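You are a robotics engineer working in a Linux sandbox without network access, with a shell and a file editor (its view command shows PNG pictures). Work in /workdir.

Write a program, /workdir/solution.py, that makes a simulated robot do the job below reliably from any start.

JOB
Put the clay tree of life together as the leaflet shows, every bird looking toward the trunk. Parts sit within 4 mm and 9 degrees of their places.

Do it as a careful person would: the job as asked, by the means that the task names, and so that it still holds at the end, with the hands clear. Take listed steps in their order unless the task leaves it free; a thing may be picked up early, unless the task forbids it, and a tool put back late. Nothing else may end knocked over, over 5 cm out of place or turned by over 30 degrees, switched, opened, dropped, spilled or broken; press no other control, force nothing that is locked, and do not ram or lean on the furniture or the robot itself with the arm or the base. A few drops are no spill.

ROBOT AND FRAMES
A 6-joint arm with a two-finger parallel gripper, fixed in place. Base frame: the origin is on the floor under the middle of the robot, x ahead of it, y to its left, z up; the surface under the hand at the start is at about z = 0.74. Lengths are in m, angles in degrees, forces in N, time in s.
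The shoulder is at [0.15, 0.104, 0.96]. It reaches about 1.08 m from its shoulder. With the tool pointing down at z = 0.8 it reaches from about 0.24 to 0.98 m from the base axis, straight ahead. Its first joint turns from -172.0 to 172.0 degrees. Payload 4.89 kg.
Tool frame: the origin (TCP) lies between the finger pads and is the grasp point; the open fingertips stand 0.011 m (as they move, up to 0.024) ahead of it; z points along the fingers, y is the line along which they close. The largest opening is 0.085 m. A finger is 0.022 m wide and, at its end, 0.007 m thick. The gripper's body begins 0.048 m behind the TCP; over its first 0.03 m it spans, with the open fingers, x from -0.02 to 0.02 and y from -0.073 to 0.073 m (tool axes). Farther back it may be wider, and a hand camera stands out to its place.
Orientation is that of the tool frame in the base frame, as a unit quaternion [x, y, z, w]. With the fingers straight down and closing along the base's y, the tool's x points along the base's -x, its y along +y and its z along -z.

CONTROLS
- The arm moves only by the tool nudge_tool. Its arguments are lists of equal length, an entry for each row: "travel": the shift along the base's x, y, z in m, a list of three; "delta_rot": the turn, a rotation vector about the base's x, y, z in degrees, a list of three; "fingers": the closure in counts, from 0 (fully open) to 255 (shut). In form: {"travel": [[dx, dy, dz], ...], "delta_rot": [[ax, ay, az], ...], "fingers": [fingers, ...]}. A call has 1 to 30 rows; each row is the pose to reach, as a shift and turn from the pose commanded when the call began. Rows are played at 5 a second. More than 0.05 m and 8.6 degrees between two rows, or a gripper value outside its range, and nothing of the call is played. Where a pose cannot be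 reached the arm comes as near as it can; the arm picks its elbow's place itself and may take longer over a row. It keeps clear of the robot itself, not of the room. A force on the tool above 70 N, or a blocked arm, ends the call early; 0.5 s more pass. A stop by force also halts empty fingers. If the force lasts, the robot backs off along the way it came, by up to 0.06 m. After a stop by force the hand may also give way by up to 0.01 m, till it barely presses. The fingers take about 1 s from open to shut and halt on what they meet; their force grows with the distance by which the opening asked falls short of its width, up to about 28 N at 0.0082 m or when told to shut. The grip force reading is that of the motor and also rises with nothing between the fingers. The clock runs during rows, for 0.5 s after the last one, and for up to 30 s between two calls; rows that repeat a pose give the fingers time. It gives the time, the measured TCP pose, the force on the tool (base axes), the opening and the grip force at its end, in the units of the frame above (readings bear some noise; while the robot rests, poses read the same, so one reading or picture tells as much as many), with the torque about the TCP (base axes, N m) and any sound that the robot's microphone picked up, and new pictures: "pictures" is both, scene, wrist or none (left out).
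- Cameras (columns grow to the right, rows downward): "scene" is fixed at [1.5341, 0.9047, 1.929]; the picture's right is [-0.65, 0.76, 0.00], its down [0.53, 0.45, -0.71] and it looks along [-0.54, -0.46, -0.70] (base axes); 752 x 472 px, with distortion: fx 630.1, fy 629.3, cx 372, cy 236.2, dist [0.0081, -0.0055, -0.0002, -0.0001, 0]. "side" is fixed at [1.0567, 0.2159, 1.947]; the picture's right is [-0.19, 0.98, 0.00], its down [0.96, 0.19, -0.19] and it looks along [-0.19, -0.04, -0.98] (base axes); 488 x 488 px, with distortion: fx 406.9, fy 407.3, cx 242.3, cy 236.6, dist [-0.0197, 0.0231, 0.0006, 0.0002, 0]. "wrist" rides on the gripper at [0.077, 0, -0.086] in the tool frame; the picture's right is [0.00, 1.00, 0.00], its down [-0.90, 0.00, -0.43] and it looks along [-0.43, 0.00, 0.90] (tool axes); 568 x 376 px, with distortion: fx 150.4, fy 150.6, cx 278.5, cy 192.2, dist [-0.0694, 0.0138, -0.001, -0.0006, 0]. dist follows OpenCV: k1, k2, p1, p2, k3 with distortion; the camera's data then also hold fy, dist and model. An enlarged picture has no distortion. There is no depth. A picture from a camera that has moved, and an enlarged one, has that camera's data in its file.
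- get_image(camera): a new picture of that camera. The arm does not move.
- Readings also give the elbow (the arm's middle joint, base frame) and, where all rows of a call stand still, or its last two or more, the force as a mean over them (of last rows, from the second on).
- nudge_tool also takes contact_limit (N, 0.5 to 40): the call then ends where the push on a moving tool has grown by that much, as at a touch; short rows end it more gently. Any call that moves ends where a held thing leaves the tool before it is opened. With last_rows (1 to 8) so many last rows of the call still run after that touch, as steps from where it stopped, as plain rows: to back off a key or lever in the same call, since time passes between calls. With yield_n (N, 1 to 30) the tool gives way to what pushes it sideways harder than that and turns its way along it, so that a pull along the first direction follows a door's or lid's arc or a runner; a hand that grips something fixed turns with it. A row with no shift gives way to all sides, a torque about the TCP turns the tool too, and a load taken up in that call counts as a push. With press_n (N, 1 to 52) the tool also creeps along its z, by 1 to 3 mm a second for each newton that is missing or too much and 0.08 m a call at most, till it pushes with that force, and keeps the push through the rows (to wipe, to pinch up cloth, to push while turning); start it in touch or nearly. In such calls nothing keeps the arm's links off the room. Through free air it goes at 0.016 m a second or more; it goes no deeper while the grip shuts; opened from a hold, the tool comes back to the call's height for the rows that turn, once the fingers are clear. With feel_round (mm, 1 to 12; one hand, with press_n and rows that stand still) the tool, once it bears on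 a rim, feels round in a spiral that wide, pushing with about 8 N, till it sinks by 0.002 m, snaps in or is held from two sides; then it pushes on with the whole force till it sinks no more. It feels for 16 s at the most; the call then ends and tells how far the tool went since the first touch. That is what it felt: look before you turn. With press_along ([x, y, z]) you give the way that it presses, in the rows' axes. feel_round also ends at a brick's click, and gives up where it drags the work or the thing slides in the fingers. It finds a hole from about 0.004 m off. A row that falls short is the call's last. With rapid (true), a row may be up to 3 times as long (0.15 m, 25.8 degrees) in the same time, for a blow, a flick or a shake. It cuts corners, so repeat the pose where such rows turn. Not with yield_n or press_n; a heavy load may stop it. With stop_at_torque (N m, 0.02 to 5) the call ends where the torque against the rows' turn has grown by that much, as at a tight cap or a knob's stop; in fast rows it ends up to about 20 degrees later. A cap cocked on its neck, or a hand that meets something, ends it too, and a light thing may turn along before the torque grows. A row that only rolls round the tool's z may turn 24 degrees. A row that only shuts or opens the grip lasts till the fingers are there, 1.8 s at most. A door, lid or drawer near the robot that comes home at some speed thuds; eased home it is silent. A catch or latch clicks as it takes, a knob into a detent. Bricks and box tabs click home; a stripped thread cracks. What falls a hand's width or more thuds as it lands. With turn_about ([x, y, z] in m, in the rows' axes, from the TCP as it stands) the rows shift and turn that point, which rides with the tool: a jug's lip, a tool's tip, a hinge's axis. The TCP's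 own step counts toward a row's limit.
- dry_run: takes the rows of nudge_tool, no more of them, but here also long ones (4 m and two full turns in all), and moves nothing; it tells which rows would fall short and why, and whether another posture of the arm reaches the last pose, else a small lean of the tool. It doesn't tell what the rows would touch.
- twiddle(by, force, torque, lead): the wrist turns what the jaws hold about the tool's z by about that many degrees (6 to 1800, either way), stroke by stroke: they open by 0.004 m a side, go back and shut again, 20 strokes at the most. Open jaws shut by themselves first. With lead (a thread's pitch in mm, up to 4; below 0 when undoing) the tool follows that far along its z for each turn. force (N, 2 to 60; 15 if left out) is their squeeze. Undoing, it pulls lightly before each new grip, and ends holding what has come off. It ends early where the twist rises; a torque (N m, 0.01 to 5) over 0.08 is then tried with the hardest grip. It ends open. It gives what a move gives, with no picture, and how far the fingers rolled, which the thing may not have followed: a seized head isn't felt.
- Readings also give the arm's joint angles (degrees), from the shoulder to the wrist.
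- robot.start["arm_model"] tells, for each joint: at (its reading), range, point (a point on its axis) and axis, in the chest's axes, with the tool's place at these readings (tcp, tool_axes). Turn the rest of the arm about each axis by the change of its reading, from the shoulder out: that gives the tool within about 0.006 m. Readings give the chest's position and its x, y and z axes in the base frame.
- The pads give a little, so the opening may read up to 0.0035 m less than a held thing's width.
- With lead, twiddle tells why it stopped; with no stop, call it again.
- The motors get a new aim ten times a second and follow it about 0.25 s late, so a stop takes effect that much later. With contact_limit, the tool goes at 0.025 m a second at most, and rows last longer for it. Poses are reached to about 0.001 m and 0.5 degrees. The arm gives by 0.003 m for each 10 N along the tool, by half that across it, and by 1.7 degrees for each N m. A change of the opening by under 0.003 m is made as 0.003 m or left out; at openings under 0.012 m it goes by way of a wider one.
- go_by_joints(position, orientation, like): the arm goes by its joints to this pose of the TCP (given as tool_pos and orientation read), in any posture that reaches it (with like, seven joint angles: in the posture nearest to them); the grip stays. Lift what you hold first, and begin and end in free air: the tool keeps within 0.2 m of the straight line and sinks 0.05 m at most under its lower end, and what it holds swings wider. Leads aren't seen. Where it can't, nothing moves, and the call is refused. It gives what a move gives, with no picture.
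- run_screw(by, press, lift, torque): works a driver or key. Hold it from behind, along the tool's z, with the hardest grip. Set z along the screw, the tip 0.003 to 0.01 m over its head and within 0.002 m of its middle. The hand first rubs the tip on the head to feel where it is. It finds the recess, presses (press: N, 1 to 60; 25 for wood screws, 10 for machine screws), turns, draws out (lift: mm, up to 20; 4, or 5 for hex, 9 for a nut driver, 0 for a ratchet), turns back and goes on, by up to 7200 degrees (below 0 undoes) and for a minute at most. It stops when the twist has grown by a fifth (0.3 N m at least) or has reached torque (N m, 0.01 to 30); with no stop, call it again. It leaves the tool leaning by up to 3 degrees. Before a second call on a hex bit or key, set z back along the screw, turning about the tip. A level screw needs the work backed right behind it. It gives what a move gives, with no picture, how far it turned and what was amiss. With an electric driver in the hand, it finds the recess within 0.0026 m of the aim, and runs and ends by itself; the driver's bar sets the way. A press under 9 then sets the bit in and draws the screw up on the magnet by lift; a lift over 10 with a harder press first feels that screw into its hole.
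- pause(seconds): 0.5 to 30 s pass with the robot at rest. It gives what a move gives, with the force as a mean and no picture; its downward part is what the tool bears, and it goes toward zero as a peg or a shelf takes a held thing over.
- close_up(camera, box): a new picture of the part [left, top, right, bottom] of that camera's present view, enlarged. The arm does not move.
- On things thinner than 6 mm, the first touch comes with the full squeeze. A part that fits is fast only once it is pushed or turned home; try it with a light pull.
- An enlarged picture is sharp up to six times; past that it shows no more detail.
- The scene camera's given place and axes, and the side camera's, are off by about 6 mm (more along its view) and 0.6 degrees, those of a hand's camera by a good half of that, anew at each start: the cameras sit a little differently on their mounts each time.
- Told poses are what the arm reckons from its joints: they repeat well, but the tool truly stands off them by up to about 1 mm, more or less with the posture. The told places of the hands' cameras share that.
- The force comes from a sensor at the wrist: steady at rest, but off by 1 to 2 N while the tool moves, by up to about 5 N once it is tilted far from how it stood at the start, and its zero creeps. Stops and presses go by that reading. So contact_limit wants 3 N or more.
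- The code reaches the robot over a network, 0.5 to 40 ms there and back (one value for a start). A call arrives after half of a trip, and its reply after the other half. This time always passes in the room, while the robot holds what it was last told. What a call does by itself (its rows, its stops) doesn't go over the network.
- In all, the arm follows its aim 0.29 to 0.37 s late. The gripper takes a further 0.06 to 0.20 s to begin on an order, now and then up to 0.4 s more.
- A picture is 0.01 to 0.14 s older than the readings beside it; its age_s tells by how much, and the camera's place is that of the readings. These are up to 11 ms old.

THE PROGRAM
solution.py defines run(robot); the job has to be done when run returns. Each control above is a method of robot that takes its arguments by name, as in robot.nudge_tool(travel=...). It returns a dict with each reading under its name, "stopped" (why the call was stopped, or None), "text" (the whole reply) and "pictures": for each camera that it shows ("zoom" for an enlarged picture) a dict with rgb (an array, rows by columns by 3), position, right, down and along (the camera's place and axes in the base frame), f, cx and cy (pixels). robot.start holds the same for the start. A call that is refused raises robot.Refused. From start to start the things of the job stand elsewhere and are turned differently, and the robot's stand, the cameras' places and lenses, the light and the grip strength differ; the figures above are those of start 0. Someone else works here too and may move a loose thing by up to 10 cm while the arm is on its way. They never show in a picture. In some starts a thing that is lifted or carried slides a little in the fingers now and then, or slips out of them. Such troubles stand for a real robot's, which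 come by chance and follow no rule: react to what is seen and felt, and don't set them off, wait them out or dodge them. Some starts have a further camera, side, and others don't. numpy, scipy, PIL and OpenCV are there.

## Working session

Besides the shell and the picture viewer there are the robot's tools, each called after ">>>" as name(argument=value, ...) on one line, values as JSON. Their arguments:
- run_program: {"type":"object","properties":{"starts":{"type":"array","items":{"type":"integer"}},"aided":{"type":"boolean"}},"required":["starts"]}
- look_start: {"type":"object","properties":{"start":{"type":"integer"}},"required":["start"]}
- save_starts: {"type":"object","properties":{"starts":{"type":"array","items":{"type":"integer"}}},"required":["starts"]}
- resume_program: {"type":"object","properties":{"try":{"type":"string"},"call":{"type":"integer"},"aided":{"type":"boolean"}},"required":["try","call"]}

Start 0 reads:
t: 0.0
tool_pos: [0.5534, -0.2502, 1.0615]
orientation: [0.0, 1.0, 0.0, 0.0]
contact_force: [0.0, 0.0, 0.0]
torque: [0.0, 0.0, 0.0]
width: 0.0853
gripper_force: 0.0
joint angles: [-40.9, 7.1, 0.0, 94.4, 101.5, 90.0, -40.9]
elbow: [0.1041, -0.0289, 1.3819]
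chest position: [0.0, -0.0, 0.9601]
chest axes: [[1.0, -0.0002, 0.0], [0.0002, 1.0, 0.0], [0.0, 0.0, 1.0]]
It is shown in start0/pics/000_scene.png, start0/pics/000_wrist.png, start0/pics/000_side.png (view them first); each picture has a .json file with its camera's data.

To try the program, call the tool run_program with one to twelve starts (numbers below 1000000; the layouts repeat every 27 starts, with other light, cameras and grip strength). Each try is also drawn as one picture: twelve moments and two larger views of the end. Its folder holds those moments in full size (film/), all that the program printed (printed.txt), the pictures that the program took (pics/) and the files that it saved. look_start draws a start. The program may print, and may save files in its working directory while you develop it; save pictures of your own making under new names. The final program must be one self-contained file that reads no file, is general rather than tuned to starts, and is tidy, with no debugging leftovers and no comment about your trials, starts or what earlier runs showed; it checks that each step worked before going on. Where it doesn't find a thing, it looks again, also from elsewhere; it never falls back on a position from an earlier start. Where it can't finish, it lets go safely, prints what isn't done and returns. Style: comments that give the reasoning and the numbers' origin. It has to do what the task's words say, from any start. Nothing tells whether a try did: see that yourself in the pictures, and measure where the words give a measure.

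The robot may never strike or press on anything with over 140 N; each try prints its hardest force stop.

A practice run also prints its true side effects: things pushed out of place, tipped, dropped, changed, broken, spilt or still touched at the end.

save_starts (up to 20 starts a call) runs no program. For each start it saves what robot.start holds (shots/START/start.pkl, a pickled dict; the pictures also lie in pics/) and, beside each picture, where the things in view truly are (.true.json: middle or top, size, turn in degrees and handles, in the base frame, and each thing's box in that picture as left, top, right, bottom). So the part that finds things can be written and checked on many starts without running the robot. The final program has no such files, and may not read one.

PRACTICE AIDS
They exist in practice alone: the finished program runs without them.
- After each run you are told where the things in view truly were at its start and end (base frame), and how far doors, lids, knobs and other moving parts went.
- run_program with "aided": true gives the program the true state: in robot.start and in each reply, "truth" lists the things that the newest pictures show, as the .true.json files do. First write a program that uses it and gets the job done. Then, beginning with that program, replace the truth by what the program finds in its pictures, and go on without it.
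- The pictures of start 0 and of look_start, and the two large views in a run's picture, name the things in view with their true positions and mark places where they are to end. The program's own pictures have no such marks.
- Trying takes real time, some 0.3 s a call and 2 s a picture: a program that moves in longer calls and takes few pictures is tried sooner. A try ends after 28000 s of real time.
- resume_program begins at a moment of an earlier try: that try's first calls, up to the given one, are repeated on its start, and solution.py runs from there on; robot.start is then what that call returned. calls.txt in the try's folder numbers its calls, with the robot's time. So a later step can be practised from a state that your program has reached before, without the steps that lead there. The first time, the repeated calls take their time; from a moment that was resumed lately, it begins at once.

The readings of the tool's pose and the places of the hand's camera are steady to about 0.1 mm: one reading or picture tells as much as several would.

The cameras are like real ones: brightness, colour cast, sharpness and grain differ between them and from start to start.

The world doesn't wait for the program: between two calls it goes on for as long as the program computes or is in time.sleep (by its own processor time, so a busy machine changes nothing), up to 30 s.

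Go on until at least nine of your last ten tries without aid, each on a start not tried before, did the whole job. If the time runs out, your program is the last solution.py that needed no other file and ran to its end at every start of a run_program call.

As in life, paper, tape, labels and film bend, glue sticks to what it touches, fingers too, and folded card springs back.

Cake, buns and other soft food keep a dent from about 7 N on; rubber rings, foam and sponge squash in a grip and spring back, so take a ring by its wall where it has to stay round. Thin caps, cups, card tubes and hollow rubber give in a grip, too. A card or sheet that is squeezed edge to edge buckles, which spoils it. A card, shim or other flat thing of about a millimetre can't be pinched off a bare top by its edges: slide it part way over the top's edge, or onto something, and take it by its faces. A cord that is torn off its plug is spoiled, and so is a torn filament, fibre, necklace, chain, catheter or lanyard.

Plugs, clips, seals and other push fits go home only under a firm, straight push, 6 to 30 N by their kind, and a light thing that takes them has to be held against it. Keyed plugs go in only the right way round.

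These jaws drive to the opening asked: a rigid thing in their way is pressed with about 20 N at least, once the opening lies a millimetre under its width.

```bash
cd /workdir; ls -laR . | head -50; for f in start0/pics/*.json; do echo $f; cat $f; echo; done; nproc; free -g; python3 -c "import cv2, scipy, numpy; print(cv2.__version__, scipy.__version__, numpy.__version__)"
```

```text
.:
total 16
drwxr-xr-x  4 agent agent 4096 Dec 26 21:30 .
drwxr-xr-x 22 root  root  4096 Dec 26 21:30 ..
drwxr-xr-x  2 agent agent 4096 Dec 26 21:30 pics
drwxr-xr-x  3 agent agent 4096 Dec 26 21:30 start0

./pics:
total 8
drwxr-xr-x 2 agent agent 4096 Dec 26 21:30 .
drwxr-xr-x 4 agent agent 4096 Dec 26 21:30 ..

./start0:
total 12
drwxr-xr-x 3 agent agent 4096 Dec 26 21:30 .
drwxr-xr-x 4 agent agent 4096 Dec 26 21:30 ..
drwxr-xr-x 2 agent agent 4096 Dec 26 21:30 pics

./start0/pics:
total 1280
drwxr-xr-x 2 agent agent   4096 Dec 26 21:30 .
drwxr-xr-x 3 agent agent   4096 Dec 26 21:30 ..
-rw-r--r-- 1 agent agent    276 Jan  1  1970 000_scene.json
-rw-r--r-- 1 agent agent 571980 Jan  1  1970 000_scene.png
-rw-r--r-- 1 agent agent    274 Jan  1  1970 000_side.json
-rw-r--r-- 1 agent agent 364789 Jan  1  1970 000_side.png
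-rw-r--r-- 1 agent agent    273 Jan  1  1970 000_wrist.json
-rw-r--r-- 1 agent agent 346502 Jan  1  1970 000_wrist.png
start0/pics/000_scene.json
{"position": [1.5341, 0.9047, 1.929], "right": [-0.6479, 0.7617, 0.0], "down": [0.5346, 0.4547, -0.7124], "along": [-0.5427, -0.4616, -0.7018], "f": 630.1, "cx": 372.0, "cy": 236.2, "fy": 629.3, "dist": [0.0081, -0.0055, -0.0002, -0.0001, 0], "model": "radial", "age_s": 0.03}
start0/pics/000_side.json
{"position": [1.0567, 0.2159, 1.947], "right": [-0.1943, 0.9809, 0.0], "down": [0.9633, 0.1908, -0.1891], "along": [-0.1855, -0.0367, -0.982], "f": 406.9, "cx": 242.3, "cy": 236.6, "fy": 407.3, "dist": [-0.0197, 0.0231, 0.0006, 0.0002, 0], "model": "radial", "age_s": 0.024}
start0/pics/000_wrist.json
{"position": [0.4768, -0.2495, 1.1475], "right": [0.0014, 1.0, 0.0012], "down": [0.903, -0.0018, 0.4297], "along": [0.4297, 0.0004, -0.903], "f": 150.4, "cx": 278.5, "cy": 192.2, "fy": 150.6, "dist": [-0.0694, 0.0138, -0.001, -0.0006, 0], "model": "radial", "age_s": 0.045}
2
               total        used        free      shared  buff/cache   available
Mem:               3           0           3           0           0           3
Swap:              0           0           0
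4.12.0 1.16.1 2.3.5
```

View /workdir/start0/pics/000_scene.png

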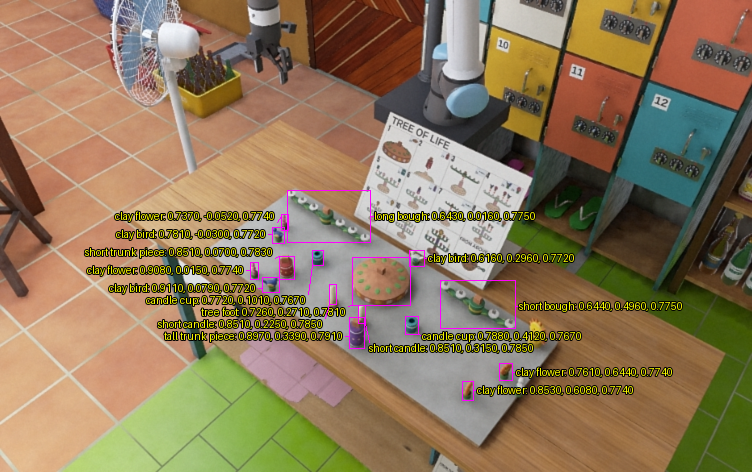

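View /workdir/start0/pics/000_wrist.png

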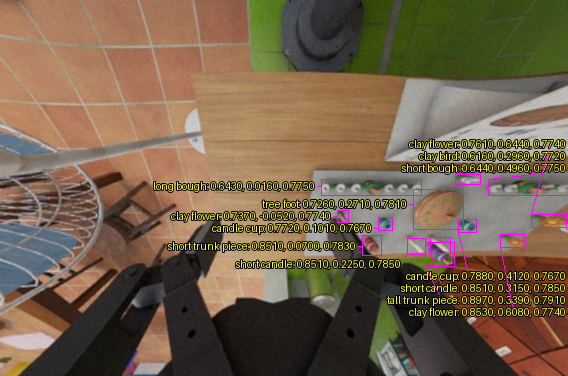

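View /workdir/start0/pics/000_side.png

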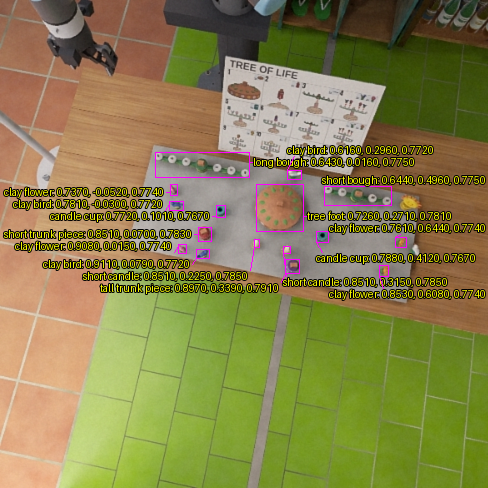

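>>> save_starts(starts=[0,1,2,3,4,5,6,7,8,9,10,11,12,13])

```text
shots/0: start.pkl, pics/000_scene.true.json, pics/000_wrist.true.json, pics/000_side.true.json
shots/1: start.pkl, pics/000_scene.true.json, pics/000_wrist.true.json, pics/000_side.true.json
shots/2: start.pkl, pics/000_scene.true.json, pics/000_wrist.true.json, pics/000_side.true.json
shots/3: start.pkl, pics/000_scene.true.json, pics/000_wrist.true.json, pics/000_side.true.json
shots/4: start.pkl, pics/000_scene.true.json, pics/000_wrist.true.json, pics/000_side.true.json
shots/5: start.pkl, pics/000_scene.true.json, pics/000_wrist.true.json, pics/000_side.true.json
shots/6: start.pkl, pics/000_scene.true.json, pics/000_wrist.true.json, pics/000_side.true.json
shots/7: start.pkl, pics/000_scene.true.json, pics/000_wrist.true.json, pics/000_side.true.json
shots/8: start.pkl, pics/000_scene.true.json, pics/000_wrist.true.json, pics/000_side.true.json
shots/9: start.pkl, pics/000_scene.true.json, pics/000_wrist.true.json, pics/000_side.true.json
shots/10: start.pkl, pics/000_scene.true.json, pics/000_wrist.true.json, pics/000_side.true.json
shots/11: start.pkl, pics/000_scene.true.json, pics/000_wrist.true.json, pics/000_side.true.json
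shots/12: start.pkl, pics/000_scene.true.json, pics/000_wrist.true.json, pics/000_side.true.json
shots/13: start.pkl, pics/000_scene.true.json, pics/000_wrist.true.json, pics/000_side.true.json
```

```bash
cd /workdir; ls -R shots | head -40; cat shots/0/pics/*scene*.true.json 2>/dev/null || find . -name "*.true.json" | head
```

```text
shots:
0
1
10
11
12
13
2
3
4
5
6
7
8
9

shots/0:
pics
start.pkl

shots/0/pics:
000_scene.json
000_scene.png
000_scene.true.json
000_side.json
000_side.png
000_side.true.json
000_wrist.json
000_wrist.png
000_wrist.true.json

shots/1:
pics
start.pkl

shots/1/pics:
000_scene.json
000_scene.png
000_scene.true.json
000_side.json
{"time_s": 0.0, "things": [{"name": "tree foot", "centre": [0.726, 0.271, 0.781], "size": [0.14, 0.14, 0.059], "yaw": 90.0, "tilt": 0, "foot_top_z": [0.752, 0.811], "box": [352, 257, 410, 305]}, {"name": "short trunk piece", "centre": [0.851, 0.07, 0.783], "size": [0.034, 0.034, 0.062], "yaw": -49.0, "tilt": 0, "foot_top_z": [0.752, 0.814], "box": [279, 256, 294, 279]}, {"name": "long bough", "centre": [0.643, 0.016, 0.775], "size": [0.294, 0.036, 0.047], "yaw": 90.0, "tilt": 0, "foot_top_z": [0.752, 0.799], "box": [287, 190, 370, 242]}, {"name": "clay flower", "centre": [0.908, 0.015, 0.774], "size": [0.032, 0.018, 0.045], "yaw": -125.0, "tilt": 0, "foot_top_z": [0.752, 0.797], "box": [250, 262, 258, 279]}, {"name": "clay bird", "centre": [0.911, 0.079, 0.772], "size": [0.042, 0.018, 0.04], "yaw": 135.0, "tilt": 0, "foot_top_z": [0.752, 0.792], "box": [262, 277, 279, 292]}, {"name": "candle cup", "centre": [0.772, 0.101, 0.767], "size": [0.028, 0.028, 0.03], "yaw": 11.0, "tilt": 0, "foot_top_z": [0.752, 0.782], "box": [312, 250, 323, 265]}, {"name": "short candle", "centre": [0.851, 0.225, 0.785], "size": [0.014, 0.014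, 0.066], "yaw": 90.0, "tilt": 0, "foot_top_z": [0.752, 0.818], "box": [329, 284, 336, 304]}, {"name": "clay flower", "centre": [0.737, -0.052, 0.774], "size": [0.032, 0.018, 0.045], "yaw": -139.0, "tilt": 0, "foot_top_z": [0.752, 0.797], "box": [281, 214, 288, 230]}, {"name": "clay bird", "centre": [0.781, -0.03, 0.772], "size": [0.042, 0.018, 0.04], "yaw": -86.0, "tilt": 0, "foot_top_z": [0.752, 0.792], "box": [272, 227, 284, 243]}, {"name": "candle cup", "centre": [0.788, 0.412, 0.767], "size": [0.028, 0.028, 0.03], "yaw": -31.0, "tilt": 0, "foot_top_z": [0.752, 0.782], "box": [405, 316, 418, 334]}, {"name": "short candle", "centre": [0.851, 0.315, 0.785], "size": [0.014, 0.014, 0.066], "yaw": 90.0, "tilt": 0, "foot_top_z": [0.752, 0.818], "box": [358, 305, 365, 323]}, {"name": "tall trunk piece", "centre": [0.897, 0.339, 0.791], "size": [0.034, 0.034, 0.079], "yaw": 104.0, "tilt": 0, "foot_top_z": [0.752, 0.831], "box": [349, 317, 364, 348]}, {"name": "short bough", "centre": [0.644, 0.496, 0.775], "size": [0.204, 0.036, 0.047], "yaw": 90.0, "tilt": 0, "foot_top_z": [0.752, 0.799], "box": [440, 280, 515, 328]}, {"name": "clay flower", "centre": [0.853, 0.608, 0.774], "size": [0.032, 0.018, 0.045], "yaw": 7.0, "tilt": 0, "foot_top_z": [0.752, 0.797], "box": [462, 381, 473, 400]}, {"name": "clay bird", "centre": [0.616, 0.296, 0.772], "size": [0.042, 0.018, 0.04], "yaw": -85.0, "tilt": 0, "foot_top_z": [0.752, 0.792], "box": [409, 250, 424, 266]}, {"name": "clay flower", "centre": [0.761, 0.644, 0.774], "size": [0.032, 0.018, 0.045], "yaw": 163.0, "tilt": 0, "foot_top_z": [0.752, 0.797], "box": [499, 363, 512, 380]}]}
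```

```bash
cd /workdir; cat > show_true.py <<'E'
import json,sys,glob
for s in sys.argv[1:]:
    seen={}
    for f in sorted(glob.glob(f'shots/{s}/pics/*.true.json')):
        d=json.load(open(f))
        for k in d:
            if k not in('time_s','things'): print(k,d[k])
        for t in d['things']:
            seen[(t['name'],tuple(t['centre']))]=t
    print('start',s)
    for k in sorted(seen):
        t=seen[k]; print('  ',{a:b for a,b in t.items() if a!='box'})
E
python3 show_true.py 0 1 2; python3 -c "
import pickle
d=pickle.load(open('shots/0/start.pkl','rb'))
for k,v in d.items():
    if k=='pictures':
        for c,p in v.items(): print(c,{a:(b if a!='rgb' else b.shape) for a,b in p.items()})
    else: print(k,v)
"
```

```text
start 0
   {'name': 'candle cup', 'centre': [0.772, 0.101, 0.767], 'size': [0.028, 0.028, 0.03], 'yaw': 11.0, 'tilt': 0, 'foot_top_z': [0.752, 0.782]}
   {'name': 'candle cup', 'centre': [0.788, 0.412, 0.767], 'size': [0.028, 0.028, 0.03], 'yaw': -31.0, 'tilt': 0, 'foot_top_z': [0.752, 0.782]}
   {'name': 'clay bird', 'centre': [0.616, 0.296, 0.772], 'size': [0.042, 0.018, 0.04], 'yaw': -85.0, 'tilt': 0, 'foot_top_z': [0.752, 0.792]}
   {'name': 'clay bird', 'centre': [0.781, -0.03, 0.772], 'size': [0.042, 0.018, 0.04], 'yaw': -86.0, 'tilt': 0, 'foot_top_z': [0.752, 0.792]}
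   {'name': 'clay bird', 'centre': [0.911, 0.079, 0.772], 'size': [0.042, 0.018, 0.04], 'yaw': 135.0, 'tilt': 0, 'foot_top_z': [0.752, 0.792]}
   {'name': 'clay flower', 'centre': [0.737, -0.052, 0.774], 'size': [0.032, 0.018, 0.045], 'yaw': -139.0, 'tilt': 0, 'foot_top_z': [0.752, 0.797]}
   {'name': 'clay flower', 'centre': [0.761, 0.644, 0.774], 'size': [0.032, 0.018, 0.045], 'yaw': 163.0, 'tilt': 0, 'foot_top_z': [0.752, 0.797]}
   {'name': 'clay flower', 'centre': [0.853, 0.608, 0.774], 'size': [0.032, 0.018, 0.045], 'yaw': 7.0, 'tilt': 0, 'foot_top_z': [0.752, 0.797]}
   {'name': 'clay flower', 'centre': [0.908, 0.015, 0.774], 'size': [0.032, 0.018, 0.045], 'yaw': -125.0, 'tilt': 0, 'foot_top_z': [0.752, 0.797]}
   {'name': 'long bough', 'centre': [0.643, 0.016, 0.775], 'size': [0.294, 0.036, 0.047], 'yaw': 90.0, 'tilt': 0, 'foot_top_z': [0.752, 0.799]}
   {'name': 'short bough', 'centre': [0.644, 0.496, 0.775], 'size': [0.204, 0.036, 0.047], 'yaw': 90.0, 'tilt': 0, 'foot_top_z': [0.752, 0.799]}
   {'name': 'short candle', 'centre': [0.851, 0.225, 0.785], 'size': [0.014, 0.014, 0.066], 'yaw': 90.0, 'tilt': 0, 'foot_top_z': [0.752, 0.818]}
   {'name': 'short candle', 'centre': [0.851, 0.315, 0.785], 'size': [0.014, 0.014, 0.066], 'yaw': 90.0, 'tilt': 0, 'foot_top_z': [0.752, 0.818]}
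   {'name': 'short trunk piece', 'centre': [0.851, 0.07, 0.783], 'size': [0.034, 0.034, 0.062], 'yaw': -49.0, 'tilt': 0, 'foot_top_z': [0.752, 0.814]}
   {'name': 'tall trunk piece', 'centre': [0.897, 0.339, 0.791], 'size': [0.034, 0.034, 0.079], 'yaw': 104.0, 'tilt': 0, 'foot_top_z': [0.752, 0.831]}
   {'name': 'tree foot', 'centre': [0.726, 0.271, 0.781], 'size': [0.14, 0.14, 0.059], 'yaw': 90.0, 'tilt': 0, 'foot_top_z': [0.752, 0.811]}
start 1
   {'name': 'candle cup', 'centre': [0.632, 0.0, 0.767], 'size': [0.028, 0.028, 0.03], 'yaw': -78.0, 'tilt': 0, 'foot_top_z': [0.752, 0.782]}
   {'name': 'candle cup', 'centre': [0.783, -0.131, 0.767], 'size': [0.028, 0.028, 0.03], 'yaw': 104.0, 'tilt': 0, 'foot_top_z': [0.752, 0.782]}
   {'name': 'clay bird', 'centre': [0.532, 0.183, 0.772], 'size': [0.042, 0.018, 0.04], 'yaw': 1.0, 'tilt': 0, 'foot_top_z': [0.752, 0.792]}
   {'name': 'clay bird', 'centre': [0.62, -0.219, 0.772], 'size': [0.042, 0.018, 0.04], 'yaw': 31.0, 'tilt': 0, 'foot_top_z': [0.752, 0.792]}
   {'name': 'clay bird', 'centre': [0.791, -0.022, 0.772], 'size': [0.042, 0.018, 0.04], 'yaw': 97.0, 'tilt': 0, 'foot_top_z': [0.752, 0.792]}
   {'name': 'clay flower', 'centre': [0.769, -0.206, 0.774], 'size': [0.032, 0.018, 0.045], 'yaw': -120.0, 'tilt': 0, 'foot_top_z': [0.752, 0.797]}
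   {'name': 'clay flower', 'centre': [0.773, 0.413, 0.774], 'size': [0.032, 0.018, 0.045], 'yaw': 157.0, 'tilt': 0, 'foot_top_z': [0.752, 0.797]}
   {'name': 'clay flower', 'centre': [0.784, 0.342, 0.774], 'size': [0.032, 0.018, 0.045], 'yaw': 125.0, 'tilt': 0, 'foot_top_z': [0.752, 0.797]}
   {'name': 'clay flower', 'centre': [0.829, 0.028, 0.774], 'size': [0.032, 0.018, 0.045], 'yaw': -77.0, 'tilt': 0, 'foot_top_z': [0.752, 0.797]}
   {'name': 'long bough', 'centre': [0.55, -0.131, 0.775], 'size': [0.294, 0.036, 0.047], 'yaw': 89.0, 'tilt': 0, 'foot_top_z': [0.752, 0.799]}
   {'name': 'short bough', 'centre': [0.557, 0.349, 0.775], 'size': [0.204, 0.036, 0.047], 'yaw': 89.0, 'tilt': 0, 'foot_top_z': [0.752, 0.799]}
   {'name': 'short candle', 'centre': [0.76, 0.076, 0.785], 'size': [0.014, 0.014, 0.066], 'yaw': 89.0, 'tilt': 0, 'foot_top_z': [0.752, 0.818]}
   {'name': 'short candle', 'centre': [0.761, 0.166, 0.785], 'size': [0.014, 0.014, 0.066], 'yaw': 89.0, 'tilt': 0, 'foot_top_z': [0.752, 0.818]}
   {'name': 'short trunk piece', 'centre': [0.68, 0.292, 0.783], 'size': [0.034, 0.034, 0.062], 'yaw': -60.0, 'tilt': 0, 'foot_top_z': [0.752, 0.814]}
   {'name': 'tall trunk piece', 'centre': [0.609, 0.378, 0.791], 'size': [0.034, 0.034, 0.079], 'yaw': 168.0, 'tilt': 0, 'foot_top_z': [0.752, 0.831]}
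   {'name': 'tree foot', 'centre': [0.635, 0.123, 0.781], 'size': [0.14, 0.14, 0.059], 'yaw': 89.0, 'tilt': 0, 'foot_top_z': [0.752, 0.811]}
start 2
   {'name': 'candle cup', 'centre': [0.809, 0.378, 0.767], 'size': [0.028, 0.028, 0.03], 'yaw': -159.0, 'tilt': 0, 'foot_top_z': [0.752, 0.782]}
   {'name': 'candle cup', 'centre': [0.871, 0.215, 0.754], 'size': [0.028, 0.028, 0.03], 'yaw': 78.0, 'tilt': 90, 'foot_top_z': [0.735, 0.773]}
   {'name': 'clay bird', 'centre': [0.637, 0.005, 0.772], 'size': [0.042, 0.018, 0.04], 'yaw': -110.0, 'tilt': 0, 'foot_top_z': [0.752, 0.792]}
   {'name': 'clay bird', 'centre': [0.659, 0.475, 0.772], 'size': [0.042, 0.018, 0.04], 'yaw': 169.0, 'tilt': 0, 'foot_top_z': [0.752, 0.792]}
   {'name': 'clay bird', 'centre': [0.746, 0.137, 0.772], 'size': [0.042, 0.018, 0.04], 'yaw': -78.0, 'tilt': 0, 'foot_top_z': [0.752, 0.792]}
   {'name': 'clay flower', 'centre': [0.743, -0.089, 0.774], 'size': [0.032, 0.018, 0.045], 'yaw': 71.0, 'tilt': 0, 'foot_top_z': [0.752, 0.797]}
   {'name': 'clay flower', 'centre': [0.771, 0.438, 0.774], 'size': [0.032, 0.018, 0.045], 'yaw': -2.0, 'tilt': 0, 'foot_top_z': [0.752, 0.797]}
   {'name': 'clay flower', 'centre': [0.791, 0.305, 0.774], 'size': [0.032, 0.018, 0.045], 'yaw': 177.0, 'tilt': 0, 'foot_top_z': [0.752, 0.797]}
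   {'name': 'clay flower', 'centre': [0.802, 0.558, 0.774], 'size': [0.032, 0.018, 0.045], 'yaw': -17.0, 'tilt': 0, 'foot_top_z': [0.752, 0.797]}
   {'name': 'long bough', 'centre': [0.546, 0.02, 0.775], 'size': [0.294, 0.036, 0.047], 'yaw': 90.0, 'tilt': 0, 'foot_top_z': [0.752, 0.799]}
   {'name': 'short bough', 'centre': [0.572, 0.574, 0.775], 'size': [0.204, 0.036, 0.047], 'yaw': -82.0, 'tilt': 0, 'foot_top_z': [0.752, 0.799]}
   {'name': 'short candle', 'centre': [0.753, 0.23, 0.785], 'size': [0.014, 0.014, 0.066], 'yaw': 90.0, 'tilt': 0, 'foot_top_z': [0.752, 0.818]}
   {'name': 'short candle', 'centre': [0.753, 0.32, 0.785], 'size': [0.014, 0.014, 0.066], 'yaw': 90.0, 'tilt': 0, 'foot_top_z': [0.752, 0.818]}
   {'name': 'short trunk piece', 'centre': [0.783, 0.078, 0.783], 'size': [0.034, 0.034, 0.062], 'yaw': 23.0, 'tilt': 0, 'foot_top_z': [0.752, 0.814]}
   {'name': 'tall trunk piece', 'centre': [0.673, 0.112, 0.791], 'size': [0.034, 0.034, 0.079], 'yaw': -158.0, 'tilt': 0, 'foot_top_z': [0.752, 0.831]}
   {'name': 'tree foot', 'centre': [0.628, 0.275, 0.781], 'size': [0.14, 0.14, 0.059], 'yaw': 90.0, 'tilt': 0, 'foot_top_z': [0.752, 0.811]}
stopped None
text t: 0.0
tool_pos: [0.5534, -0.2502, 1.0615]
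orientation: [0.0, 1.0, 0.0, 0.0]
contact_force: [0.0, 0.0, 0.0]
torque: [0.0, 0.0, 0.0]
width: 0.0853
gripper_force: 0.0
joint angles: [-40.9, 7.1, 0.0, 94.4, 101.5, 90.0, -40.9]
elbow: [0.1041, -0.0289, 1.3819]
chest position: [0.0, -0.0, 0.9601]
chest axes: [[1.0, -0.0002, 0.0], [0.0002, 1.0, 0.0], [0.0, 0.0, 1.0]]
t 0.0
tool_pos [0.5534, -0.2502, 1.0615]
orientation [0.0, 1.0, 0.0, 0.0]
contact_force [0.0, 0.0, 0.0]
torque [0.0, 0.0, 0.0]
width 0.0853
gripper_force 0.0
joint angles [-40.9, 7.1, 0.0, 94.4, 101.5, 90.0, -40.9]
elbow [0.1041, -0.0289, 1.3819]
chest position [0.0, -0.0, 0.9601]
chest axes [[1.0, -0.0002, 0.0], [0.0002, 1.0, 0.0], [0.0, 0.0, 1.0]]
scene {'position': array([1.5341, 0.9047, 1.929 ]), 'right': array([-0.6479,  0.7617,  0.    ]), 'down': array([ 0.5346,  0.4547, -0.7124]), 'along': array([-0.5427, -0.4616, -0.7018]), 'f': 630.1, 'cx': 372.0, 'cy': 236.2, 'fy': 629.3, 'dist': array([ 0.0081, -0.0055, -0.0002, -0.0001,  0.    ]), 'model': 'radial', 'age_s': 0.03, 'rgb': (472, 752, 3)}
wrist {'position': array([ 0.4768, -0.2495,  1.1475]), 'right': array([0.0014, 1.    , 0.0012]), 'down': array([ 0.903 , -0.0018,  0.4297]), 'along': array([ 4.297e-01,  4.000e-04, -9.030e-01]), 'f': 150.4, 'cx': 278.5, 'cy': 192.2, 'fy': 150.6, 'dist': array([-0.0694,  0.0138, -0.001 , -0.0006,  0.    ]), 'model': 'radial', 'age_s': 0.045, 'rgb': (376, 568, 3)}
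side {'position': array([1.0567, 0.2159, 1.947 ]), 'right': array([-0.1943,  0.9809,  0.    ]), 'down': array([ 0.9633,  0.1908, -0.1891]), 'along': array([-0.1855, -0.0367, -0.982 ]), 'f': 406.9, 'cx': 242.3, 'cy': 236.6, 'fy': 407.3, 'dist': array([-0.0197,  0.0231,  0.0006,  0.0002,  0.    ]), 'model': 'radial', 'age_s': 0.024, 'rgb': (488, 488, 3)}
arm_model {'at': [-40.87, 7.09, 0.0, 94.42, 101.54, 90.02, -40.9], 'range': [[-170.0, 170.0], [-95.0, 112.0], [0.0, 0.0], [2.0, 164.0], [-66.0, 273.0], [-170.0, 170.0], [-175.0, 175.0]], 'point': [[0.06, 0.0, 0.0], [0.1503, 0.1043, 0.0], [0.1503, 0.1043, 0.0], [0.1042, -0.029, 0.4218], [0.3947, -0.2804, 0.3436], [0.4778, -0.1844, 0.3436], [0.5534, -0.2499, 0.2436]], 'axis': [[0.0, 0.0, 1.0], [0.6544, 0.7562, 0.0], [0.0, 0.0, 0.0], [0.6544, 0.7562, 0.0], [-0.6544, -0.7562, 0.0], [-0.7562, 0.6544, -0.0006], [0.0002, -0.0007, -1.0]], 'slides': [False, False, False, False, False, False, False], 'tcp': [0.5535, -0.25, 0.1016], 'tool_axes': [[-1.0, -0.0004, -0.0002], [-0.0004, 1.0, -0.0007], [0.0002, -0.0007, -1.0]]}
```

```bash
cd /workdir; python3 -c "
from PIL import Image
ims=[Image.open(f'shots/{s}/pics/000_scene.png') for s in range(6)]
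print([i.size for i in ims])
W=max(i.size[0] for i in ims);H=max(i.size[1] for i in ims)
o=Image.new('RGB',(W*2,H*3))
for k,i in enumerate(ims): o.paste(i,((k%2)*W,(k//2)*H))
o.save('/tmp/m.png')
"
```

```text
[(752, 472), (752, 472), (752, 472), (752, 472), (752, 472), (752, 472)]
```

View /tmp/m.png

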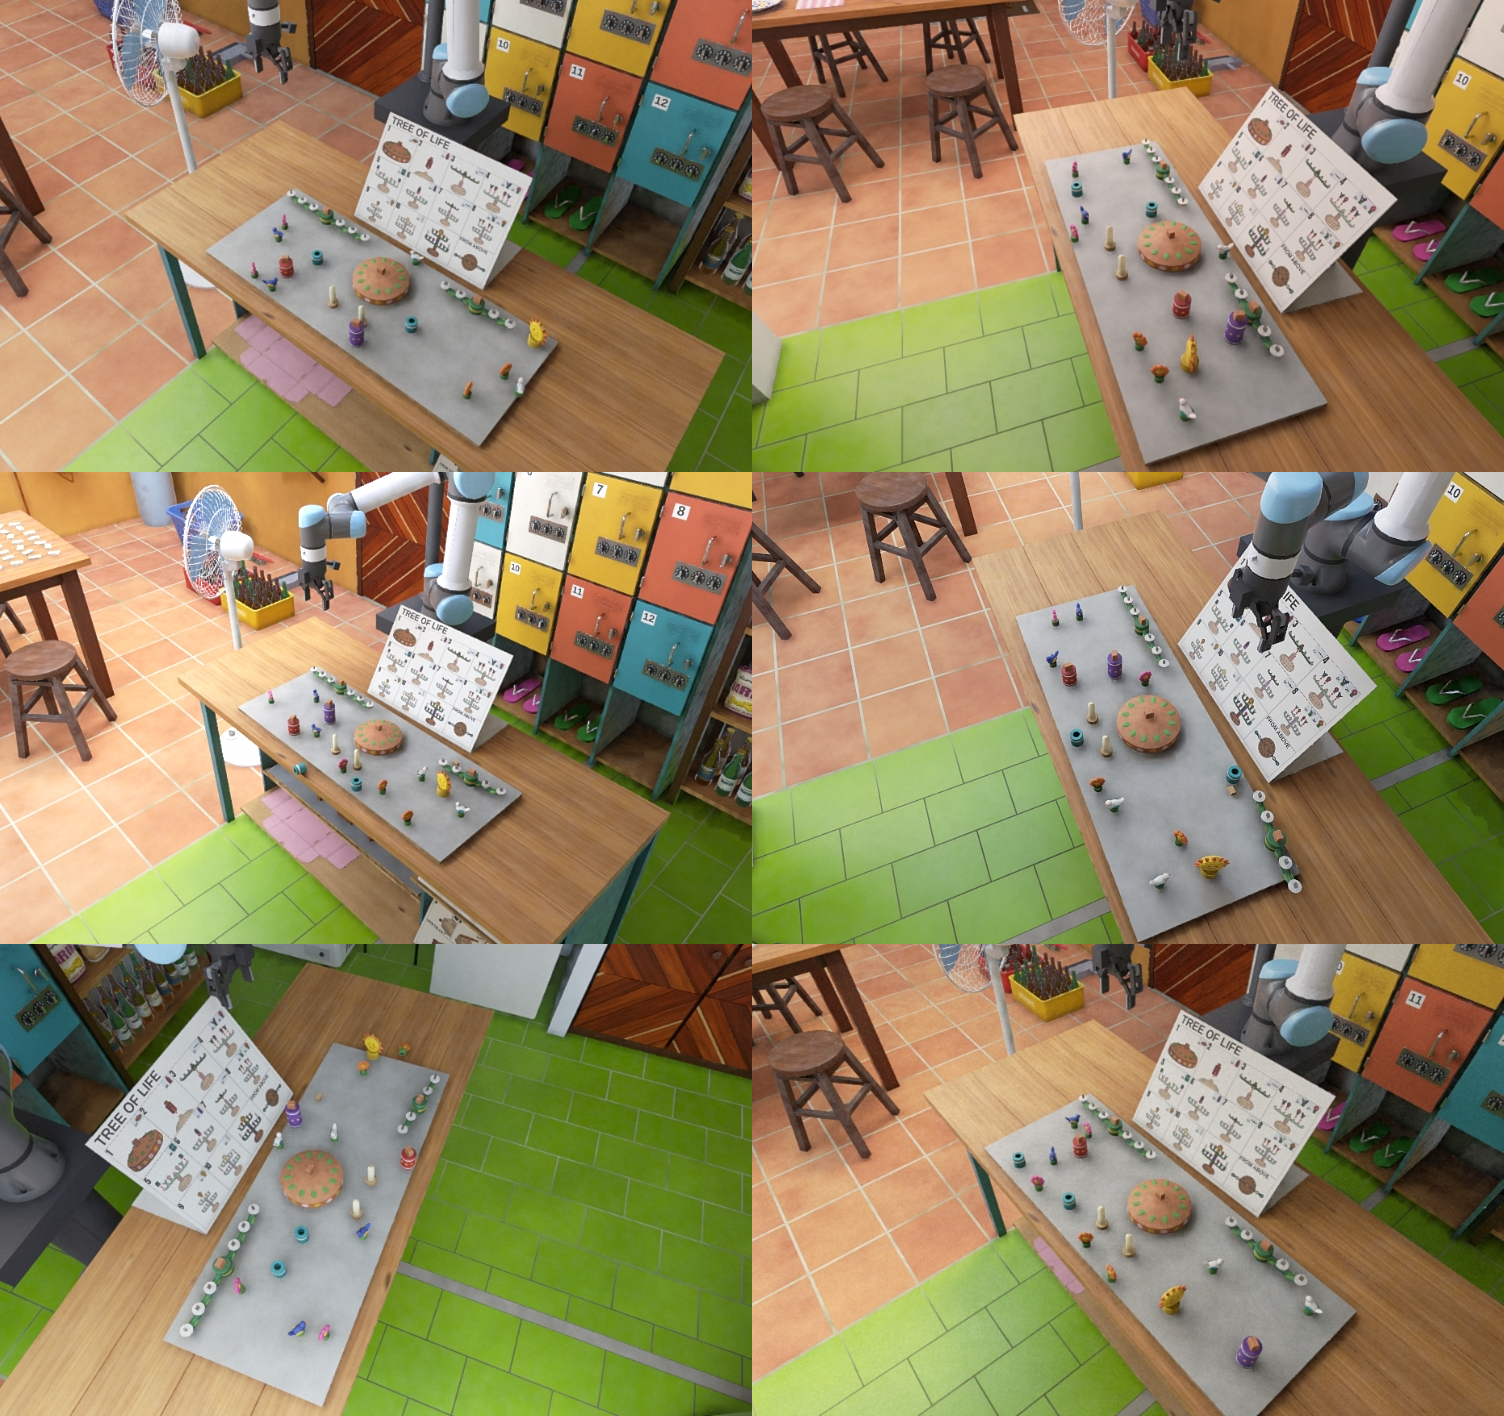

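```bash
cd /workdir; cat > solution.py <<'E'
import numpy as np
from PIL import Image
def run(robot):
    def cu(cam,box,name):
        r=robot.close_up(camera=cam,box=box)
        p=r['pictures']['zoom']
        print(name,{k:(v if k!='rgb' else v.shape) for k,v in p.items()}, r['t'] if 't' in r else None)
        print(r['text'])
        Image.fromarray(p['rgb']).save(name+'.png')
    cu('scene',[350,105,540,295],'leaf')
    cu('side',[215,50,390,190],'leafs')
    cu('side',[215,55,305,145],'leaf1')
    cu('side',[295,70,385,160],'leaf2')
    cu('scene',[355,165,455,265],'leaf3')
    cu('scene',[425,195,525,295],'leaf4')
    cu('scene',[375,120,475,220],'leaf5')
    cu('scene',[440,140,540,240],'leaf6')
    cu('scene',[240,180,365,305],'p1')
    cu('scene',[320,240,445,365],'p2')
    cu('scene',[430,275,555,400],'p3')
    cu('wrist',[310,160,410,260],'w1')
E
```

```text
(no output)
```

>>> run_program(starts=[0], aided=true)

```text
start 0: the program ran to its end; ended at 2 s after 12 calls; force stops 0; side effects: none; picture: runs/002_start0/film.png
truly, at the start (base frame, m): tree foot middle [0.726, 0.271, 0.781], turned 90.0 degrees; short trunk piece middle [0.851, 0.07, 0.783], turned -49.0 degrees; long bough middle [0.643, 0.016, 0.775], turned 90.0 degrees; clay flower middle [0.908, 0.015, 0.774], turned -125.0 degrees; clay bird middle [0.911, 0.079, 0.772], turned 135.0 degrees; candle cup middle [0.772, 0.101, 0.767], turned 11.0 degrees; short candle middle [0.851, 0.225, 0.785], turned 90.0 degrees; clay flower middle [0.737, -0.052, 0.774], turned -139.0 degrees; clay bird middle [0.781, -0.03, 0.772], turned -86.0 degrees; candle cup middle [0.788, 0.412, 0.767], turned -31.0 degrees; short candle middle [0.851, 0.315, 0.785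], turned 90.0 degrees; tall trunk piece middle [0.897, 0.339, 0.791], turned 104.0 degrees; short bough middle [0.644, 0.496, 0.775], turned 90.0 degrees; clay flower middle [0.853, 0.608, 0.774], turned 7.0 degrees; clay bird middle [0.616, 0.296, 0.772], turned -85.0 degrees; clay flower middle [0.761, 0.644, 0.774], turned 163.0 degrees
truly, at the end (base frame, m): tree foot middle [0.726, 0.271, 0.781], turned 90.0 degrees; short trunk piece middle [0.851, 0.07, 0.783], turned -49.0 degrees; long bough middle [0.643, 0.016, 0.775], turned 90.0 degrees; clay flower middle [0.908, 0.015, 0.774], turned -125.0 degrees; clay bird middle [0.911, 0.079, 0.772], turned 135.0 degrees; candle cup middle [0.772, 0.101, 0.767], turned 11.0 degrees; short candle middle [0.851, 0.225, 0.785], turned 90.0 degrees; clay flower middle [0.737, -0.052, 0.774], turned -139.0 degrees; clay bird middle [0.781, -0.03, 0.772], turned -86.0 degrees; candle cup middle [0.788, 0.412, 0.767], turned -31.0 degrees; short candle middle [0.851, 0.315, 0.785], turned 90.0 degrees; tall trunk piece middle [0.897, 0.339, 0.791], turned 104.0 degrees; short bough middle [0.644, 0.496, 0.775], turned 90.0 degrees; clay flower middle [0.853, 0.608, 0.774], turned 7.0 degrees; clay bird middle [0.616, 0.296, 0.772], turned -85.0 degrees; clay flower middle [0.761, 0.644, 0.774], turned 163.0 degrees
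sition': array([1.5341, 0.9047, 1.929 ]), 'right': array([-0.6479,  0.7617,  0.    ]), 'down': array([ 0.5346,  0.4547, -0.7124]), 'along': array([-0.5427, -0.4616, -0.7018]), 'f': 2966.8, 'cx': 220.6, 'cy': 335.7, 'age_s': 0.042, 'rgb': (472, 752, 3)} None
4.71 times; it has an f, cx and cy of its own
leaf4 {'position': array([1.5341, 0.9047, 1.929 ]), 'right': array([-0.6479,  0.7617,  0.    ]), 'down': array([ 0.5346,  0.4547, -0.7124]), 'along': array([-0.5427, -0.4616, -0.7018]), 'f': 2966.8, 'cx': -109.0, 'cy': 194.1, 'age_s': 0.031, 'rgb': (472, 752, 3)} None
4.71 times; it has an f, cx and cy of its own
leaf5 {'position': array([1.5341, 0.9047, 1.929 ]), 'right': array([-0.6479,  0.7617,  0.    ]), 'down': array([ 0.5346,  0.4547, -0.7124]), 'along': array([-0.5427, -0.4616, -0.7018]), 'f': 2969.2, 'cx': 126.2, 'cy': 547.8, 'age_s': 0.024, 'rgb': (472, 752, 3)} None
4.71 times; it has an f, cx and cy of its own
leaf6 {'position': array([1.5341, 0.9047, 1.929 ]), 'right': array([-0.6479,  0.7617,  0.    ]), 'down': array([ 0.5346,  0.4547, -0.7124]), 'along': array([-0.5427, -0.4616, -0.7018]), 'f': 2969.2, 'cx': -180.0, 'cy': 453.6, 'age_s': 0.027, 'rgb': (472, 752, 3)} None
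4.71 times; it has an f, cx and cy of its own
p1 {'position': array([1.5341, 0.9047, 1.929 ]), 'right': array([-0.6479,  0.7617,  0.    ]), 'down': array([ 0.5346,  0.4547, -0.7124]), 'along': array([-0.5427, -0.4616, -0.7018]), 'f': 2374.6, 'cx': 637.8, 'cy': 211.9, 'age_s': 0.04, 'rgb': (472, 752, 3)} None
3.77 times; it has an f, cx and cy of its own
p2 {'position': array([1.5341, 0.9047, 1.929 ]), 'right': array([-0.6479,  0.7617,  0.    ]), 'down': array([ 0.5346,  0.4547, -0.7124]), 'along': array([-0.5427, -0.4616, -0.7018]), 'f': 2374.6, 'cx': 336.3, 'cy': -14.4, 'age_s': 0.029, 'rgb': (472, 752, 3)} None
3.77 times; it has an f, cx and cy of its own
p3 {'position': array([1.5341, 0.9047, 1.929 ]), 'right': array([-0.6479,  0.7617,  0.    ]), 'down': array([ 0.5346,  0.4547, -0.7124]), 'along': array([-0.5427, -0.4616, -0.7018]), 'f': 2374.6, 'cx': -78.1, 'cy': -146.4, 'age_s': 0.052, 'rgb': (472, 752, 3)} None
3.77 times; it has an f, cx and cy of its own
w1 {'position': array([ 0.4768, -0.2494,  1.1475]), 'right': array([0.0012, 1.    , 0.0012]), 'down': array([ 0.903 , -0.0016,  0.4297]), 'along': array([ 4.297e-01,  5.000e-04, -9.030e-01]), 'f': 533.8, 'cx': -21.1, 'cy': 119.6, 'age_s': 0.033, 'rgb': (377, 568, 3)} None
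3.55 times; it has an f, cx and cy of its own
```

```bash
cd /workdir; ls runs/002_start0 runs/002_start0/*/; cat runs/002_start0/calls.txt
```

```text
runs/002_start0:
calls.txt
film
film.png
leaf.png
leaf1.png
leaf2.png
leaf3.png
leaf4.png
leaf5.png
leaf6.png
leafs.png
p1.png
p2.png
p3.png
pics
printed.txt
solution.py
w1.png

runs/002_start0/film/:
00_0s.png
01_0s.png
02_0s.png
03_0s.png
04_0s.png
05_0s.png
06_2s.png
07_2s.png
08_2s.png
09_2s.png
10_2s.png
11_2s.png

runs/002_start0/pics/:
000_scene.json
000_scene.png
000_side.json
000_side.png
000_wrist.json
000_wrist.png
001_zoom.json
001_zoom.png
002_zoom.json
002_zoom.png
003_zoom.json
003_zoom.png
004_zoom.json
004_zoom.png
005_zoom.json
005_zoom.png
006_zoom.json
006_zoom.png
007_zoom.json
007_zoom.png
008_zoom.json
008_zoom.png
009_zoom.json
009_zoom.png
010_zoom.json
010_zoom.png
011_zoom.json
011_zoom.png
012_zoom.json
012_zoom.png
1 0.0 s close_up
2 0.2 s close_up
3 0.3 s close_up
4 0.5 s close_up
5 0.6 s close_up
6 0.8 s close_up
7 0.9 s close_up
8 1.1 s close_up
9 1.3 s close_up
10 1.5 s close_up
11 1.7 s close_up
12 1.9 s close_up
```

View /workdir/runs/002_start0/film.png

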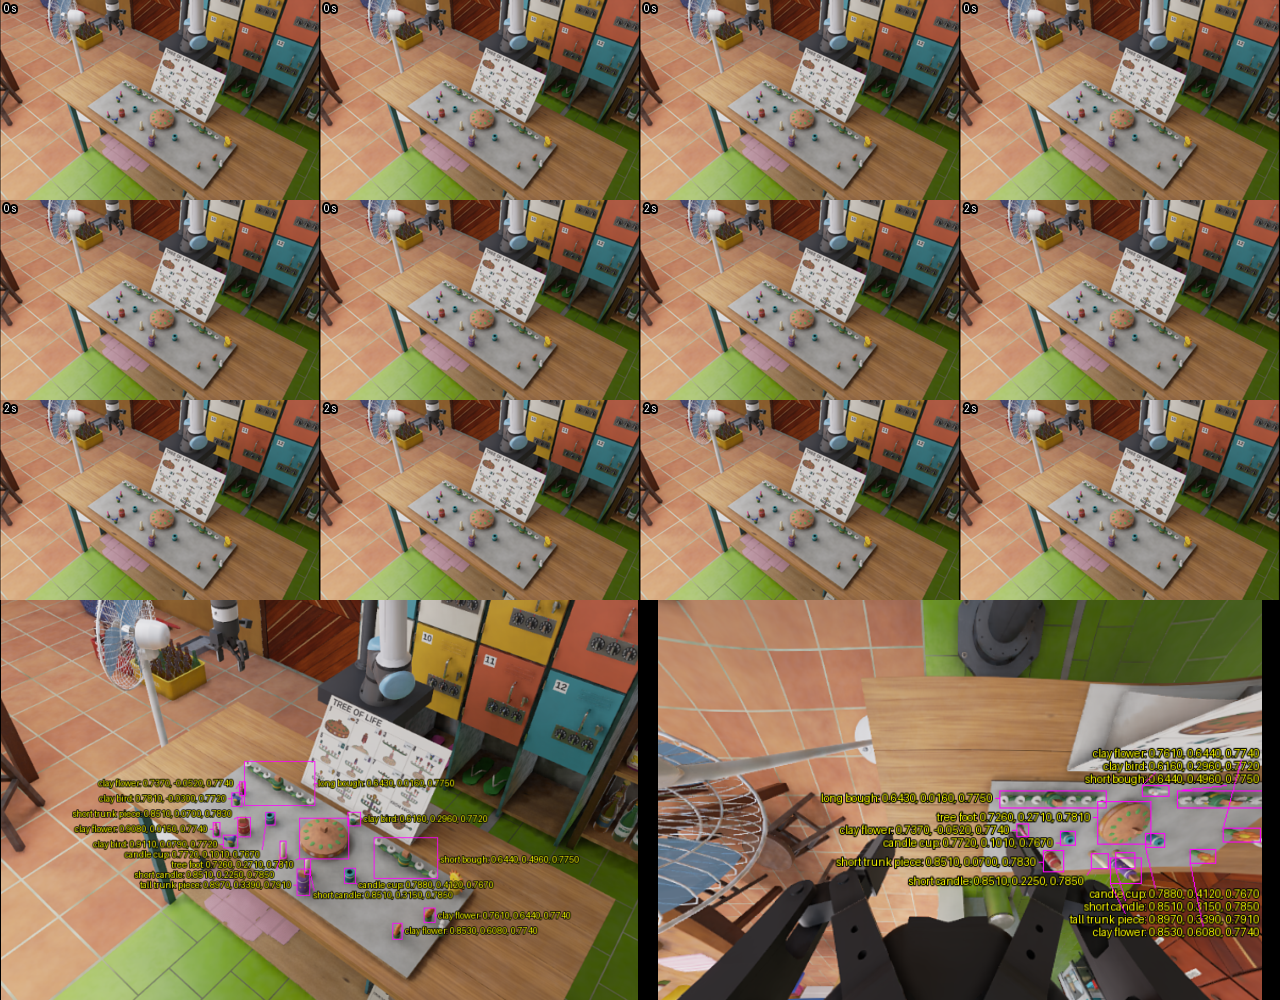

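```bash
cd /workdir; cat > mont.py <<'E'
import sys
from PIL import Image
def mont(files,out,cols=2,scale=1.0):
    ims=[Image.open(f).convert('RGB') for f in files]
    ims=[i.resize((int(i.size[0]*scale),int(i.size[1]*scale)),Image.LANCZOS) for i in ims]
    W=max(i.size[0] for i in ims);H=max(i.size[1] for i in ims)
    o=Image.new('RGB',(W*cols,H*((len(ims)+cols-1)//cols)))
    for k,i in enumerate(ims): o.paste(i,((k%cols)*W,(k//cols)*H))
    o.save(out)
if __name__=='__main__':
    mont(sys.argv[4:],sys.argv[1],int(sys.argv[2]),float(sys.argv[3]))
E
cd runs/002_start0; python3 ../../mont.py /tmp/m.png 2 1 leaf5.png leaf6.png leaf3.png leaf4.png;  python3 ../../mont.py /tmp/m2.png 2 1 p1.png p2.png p3.png leaf.png
```

```text
(no output)
```

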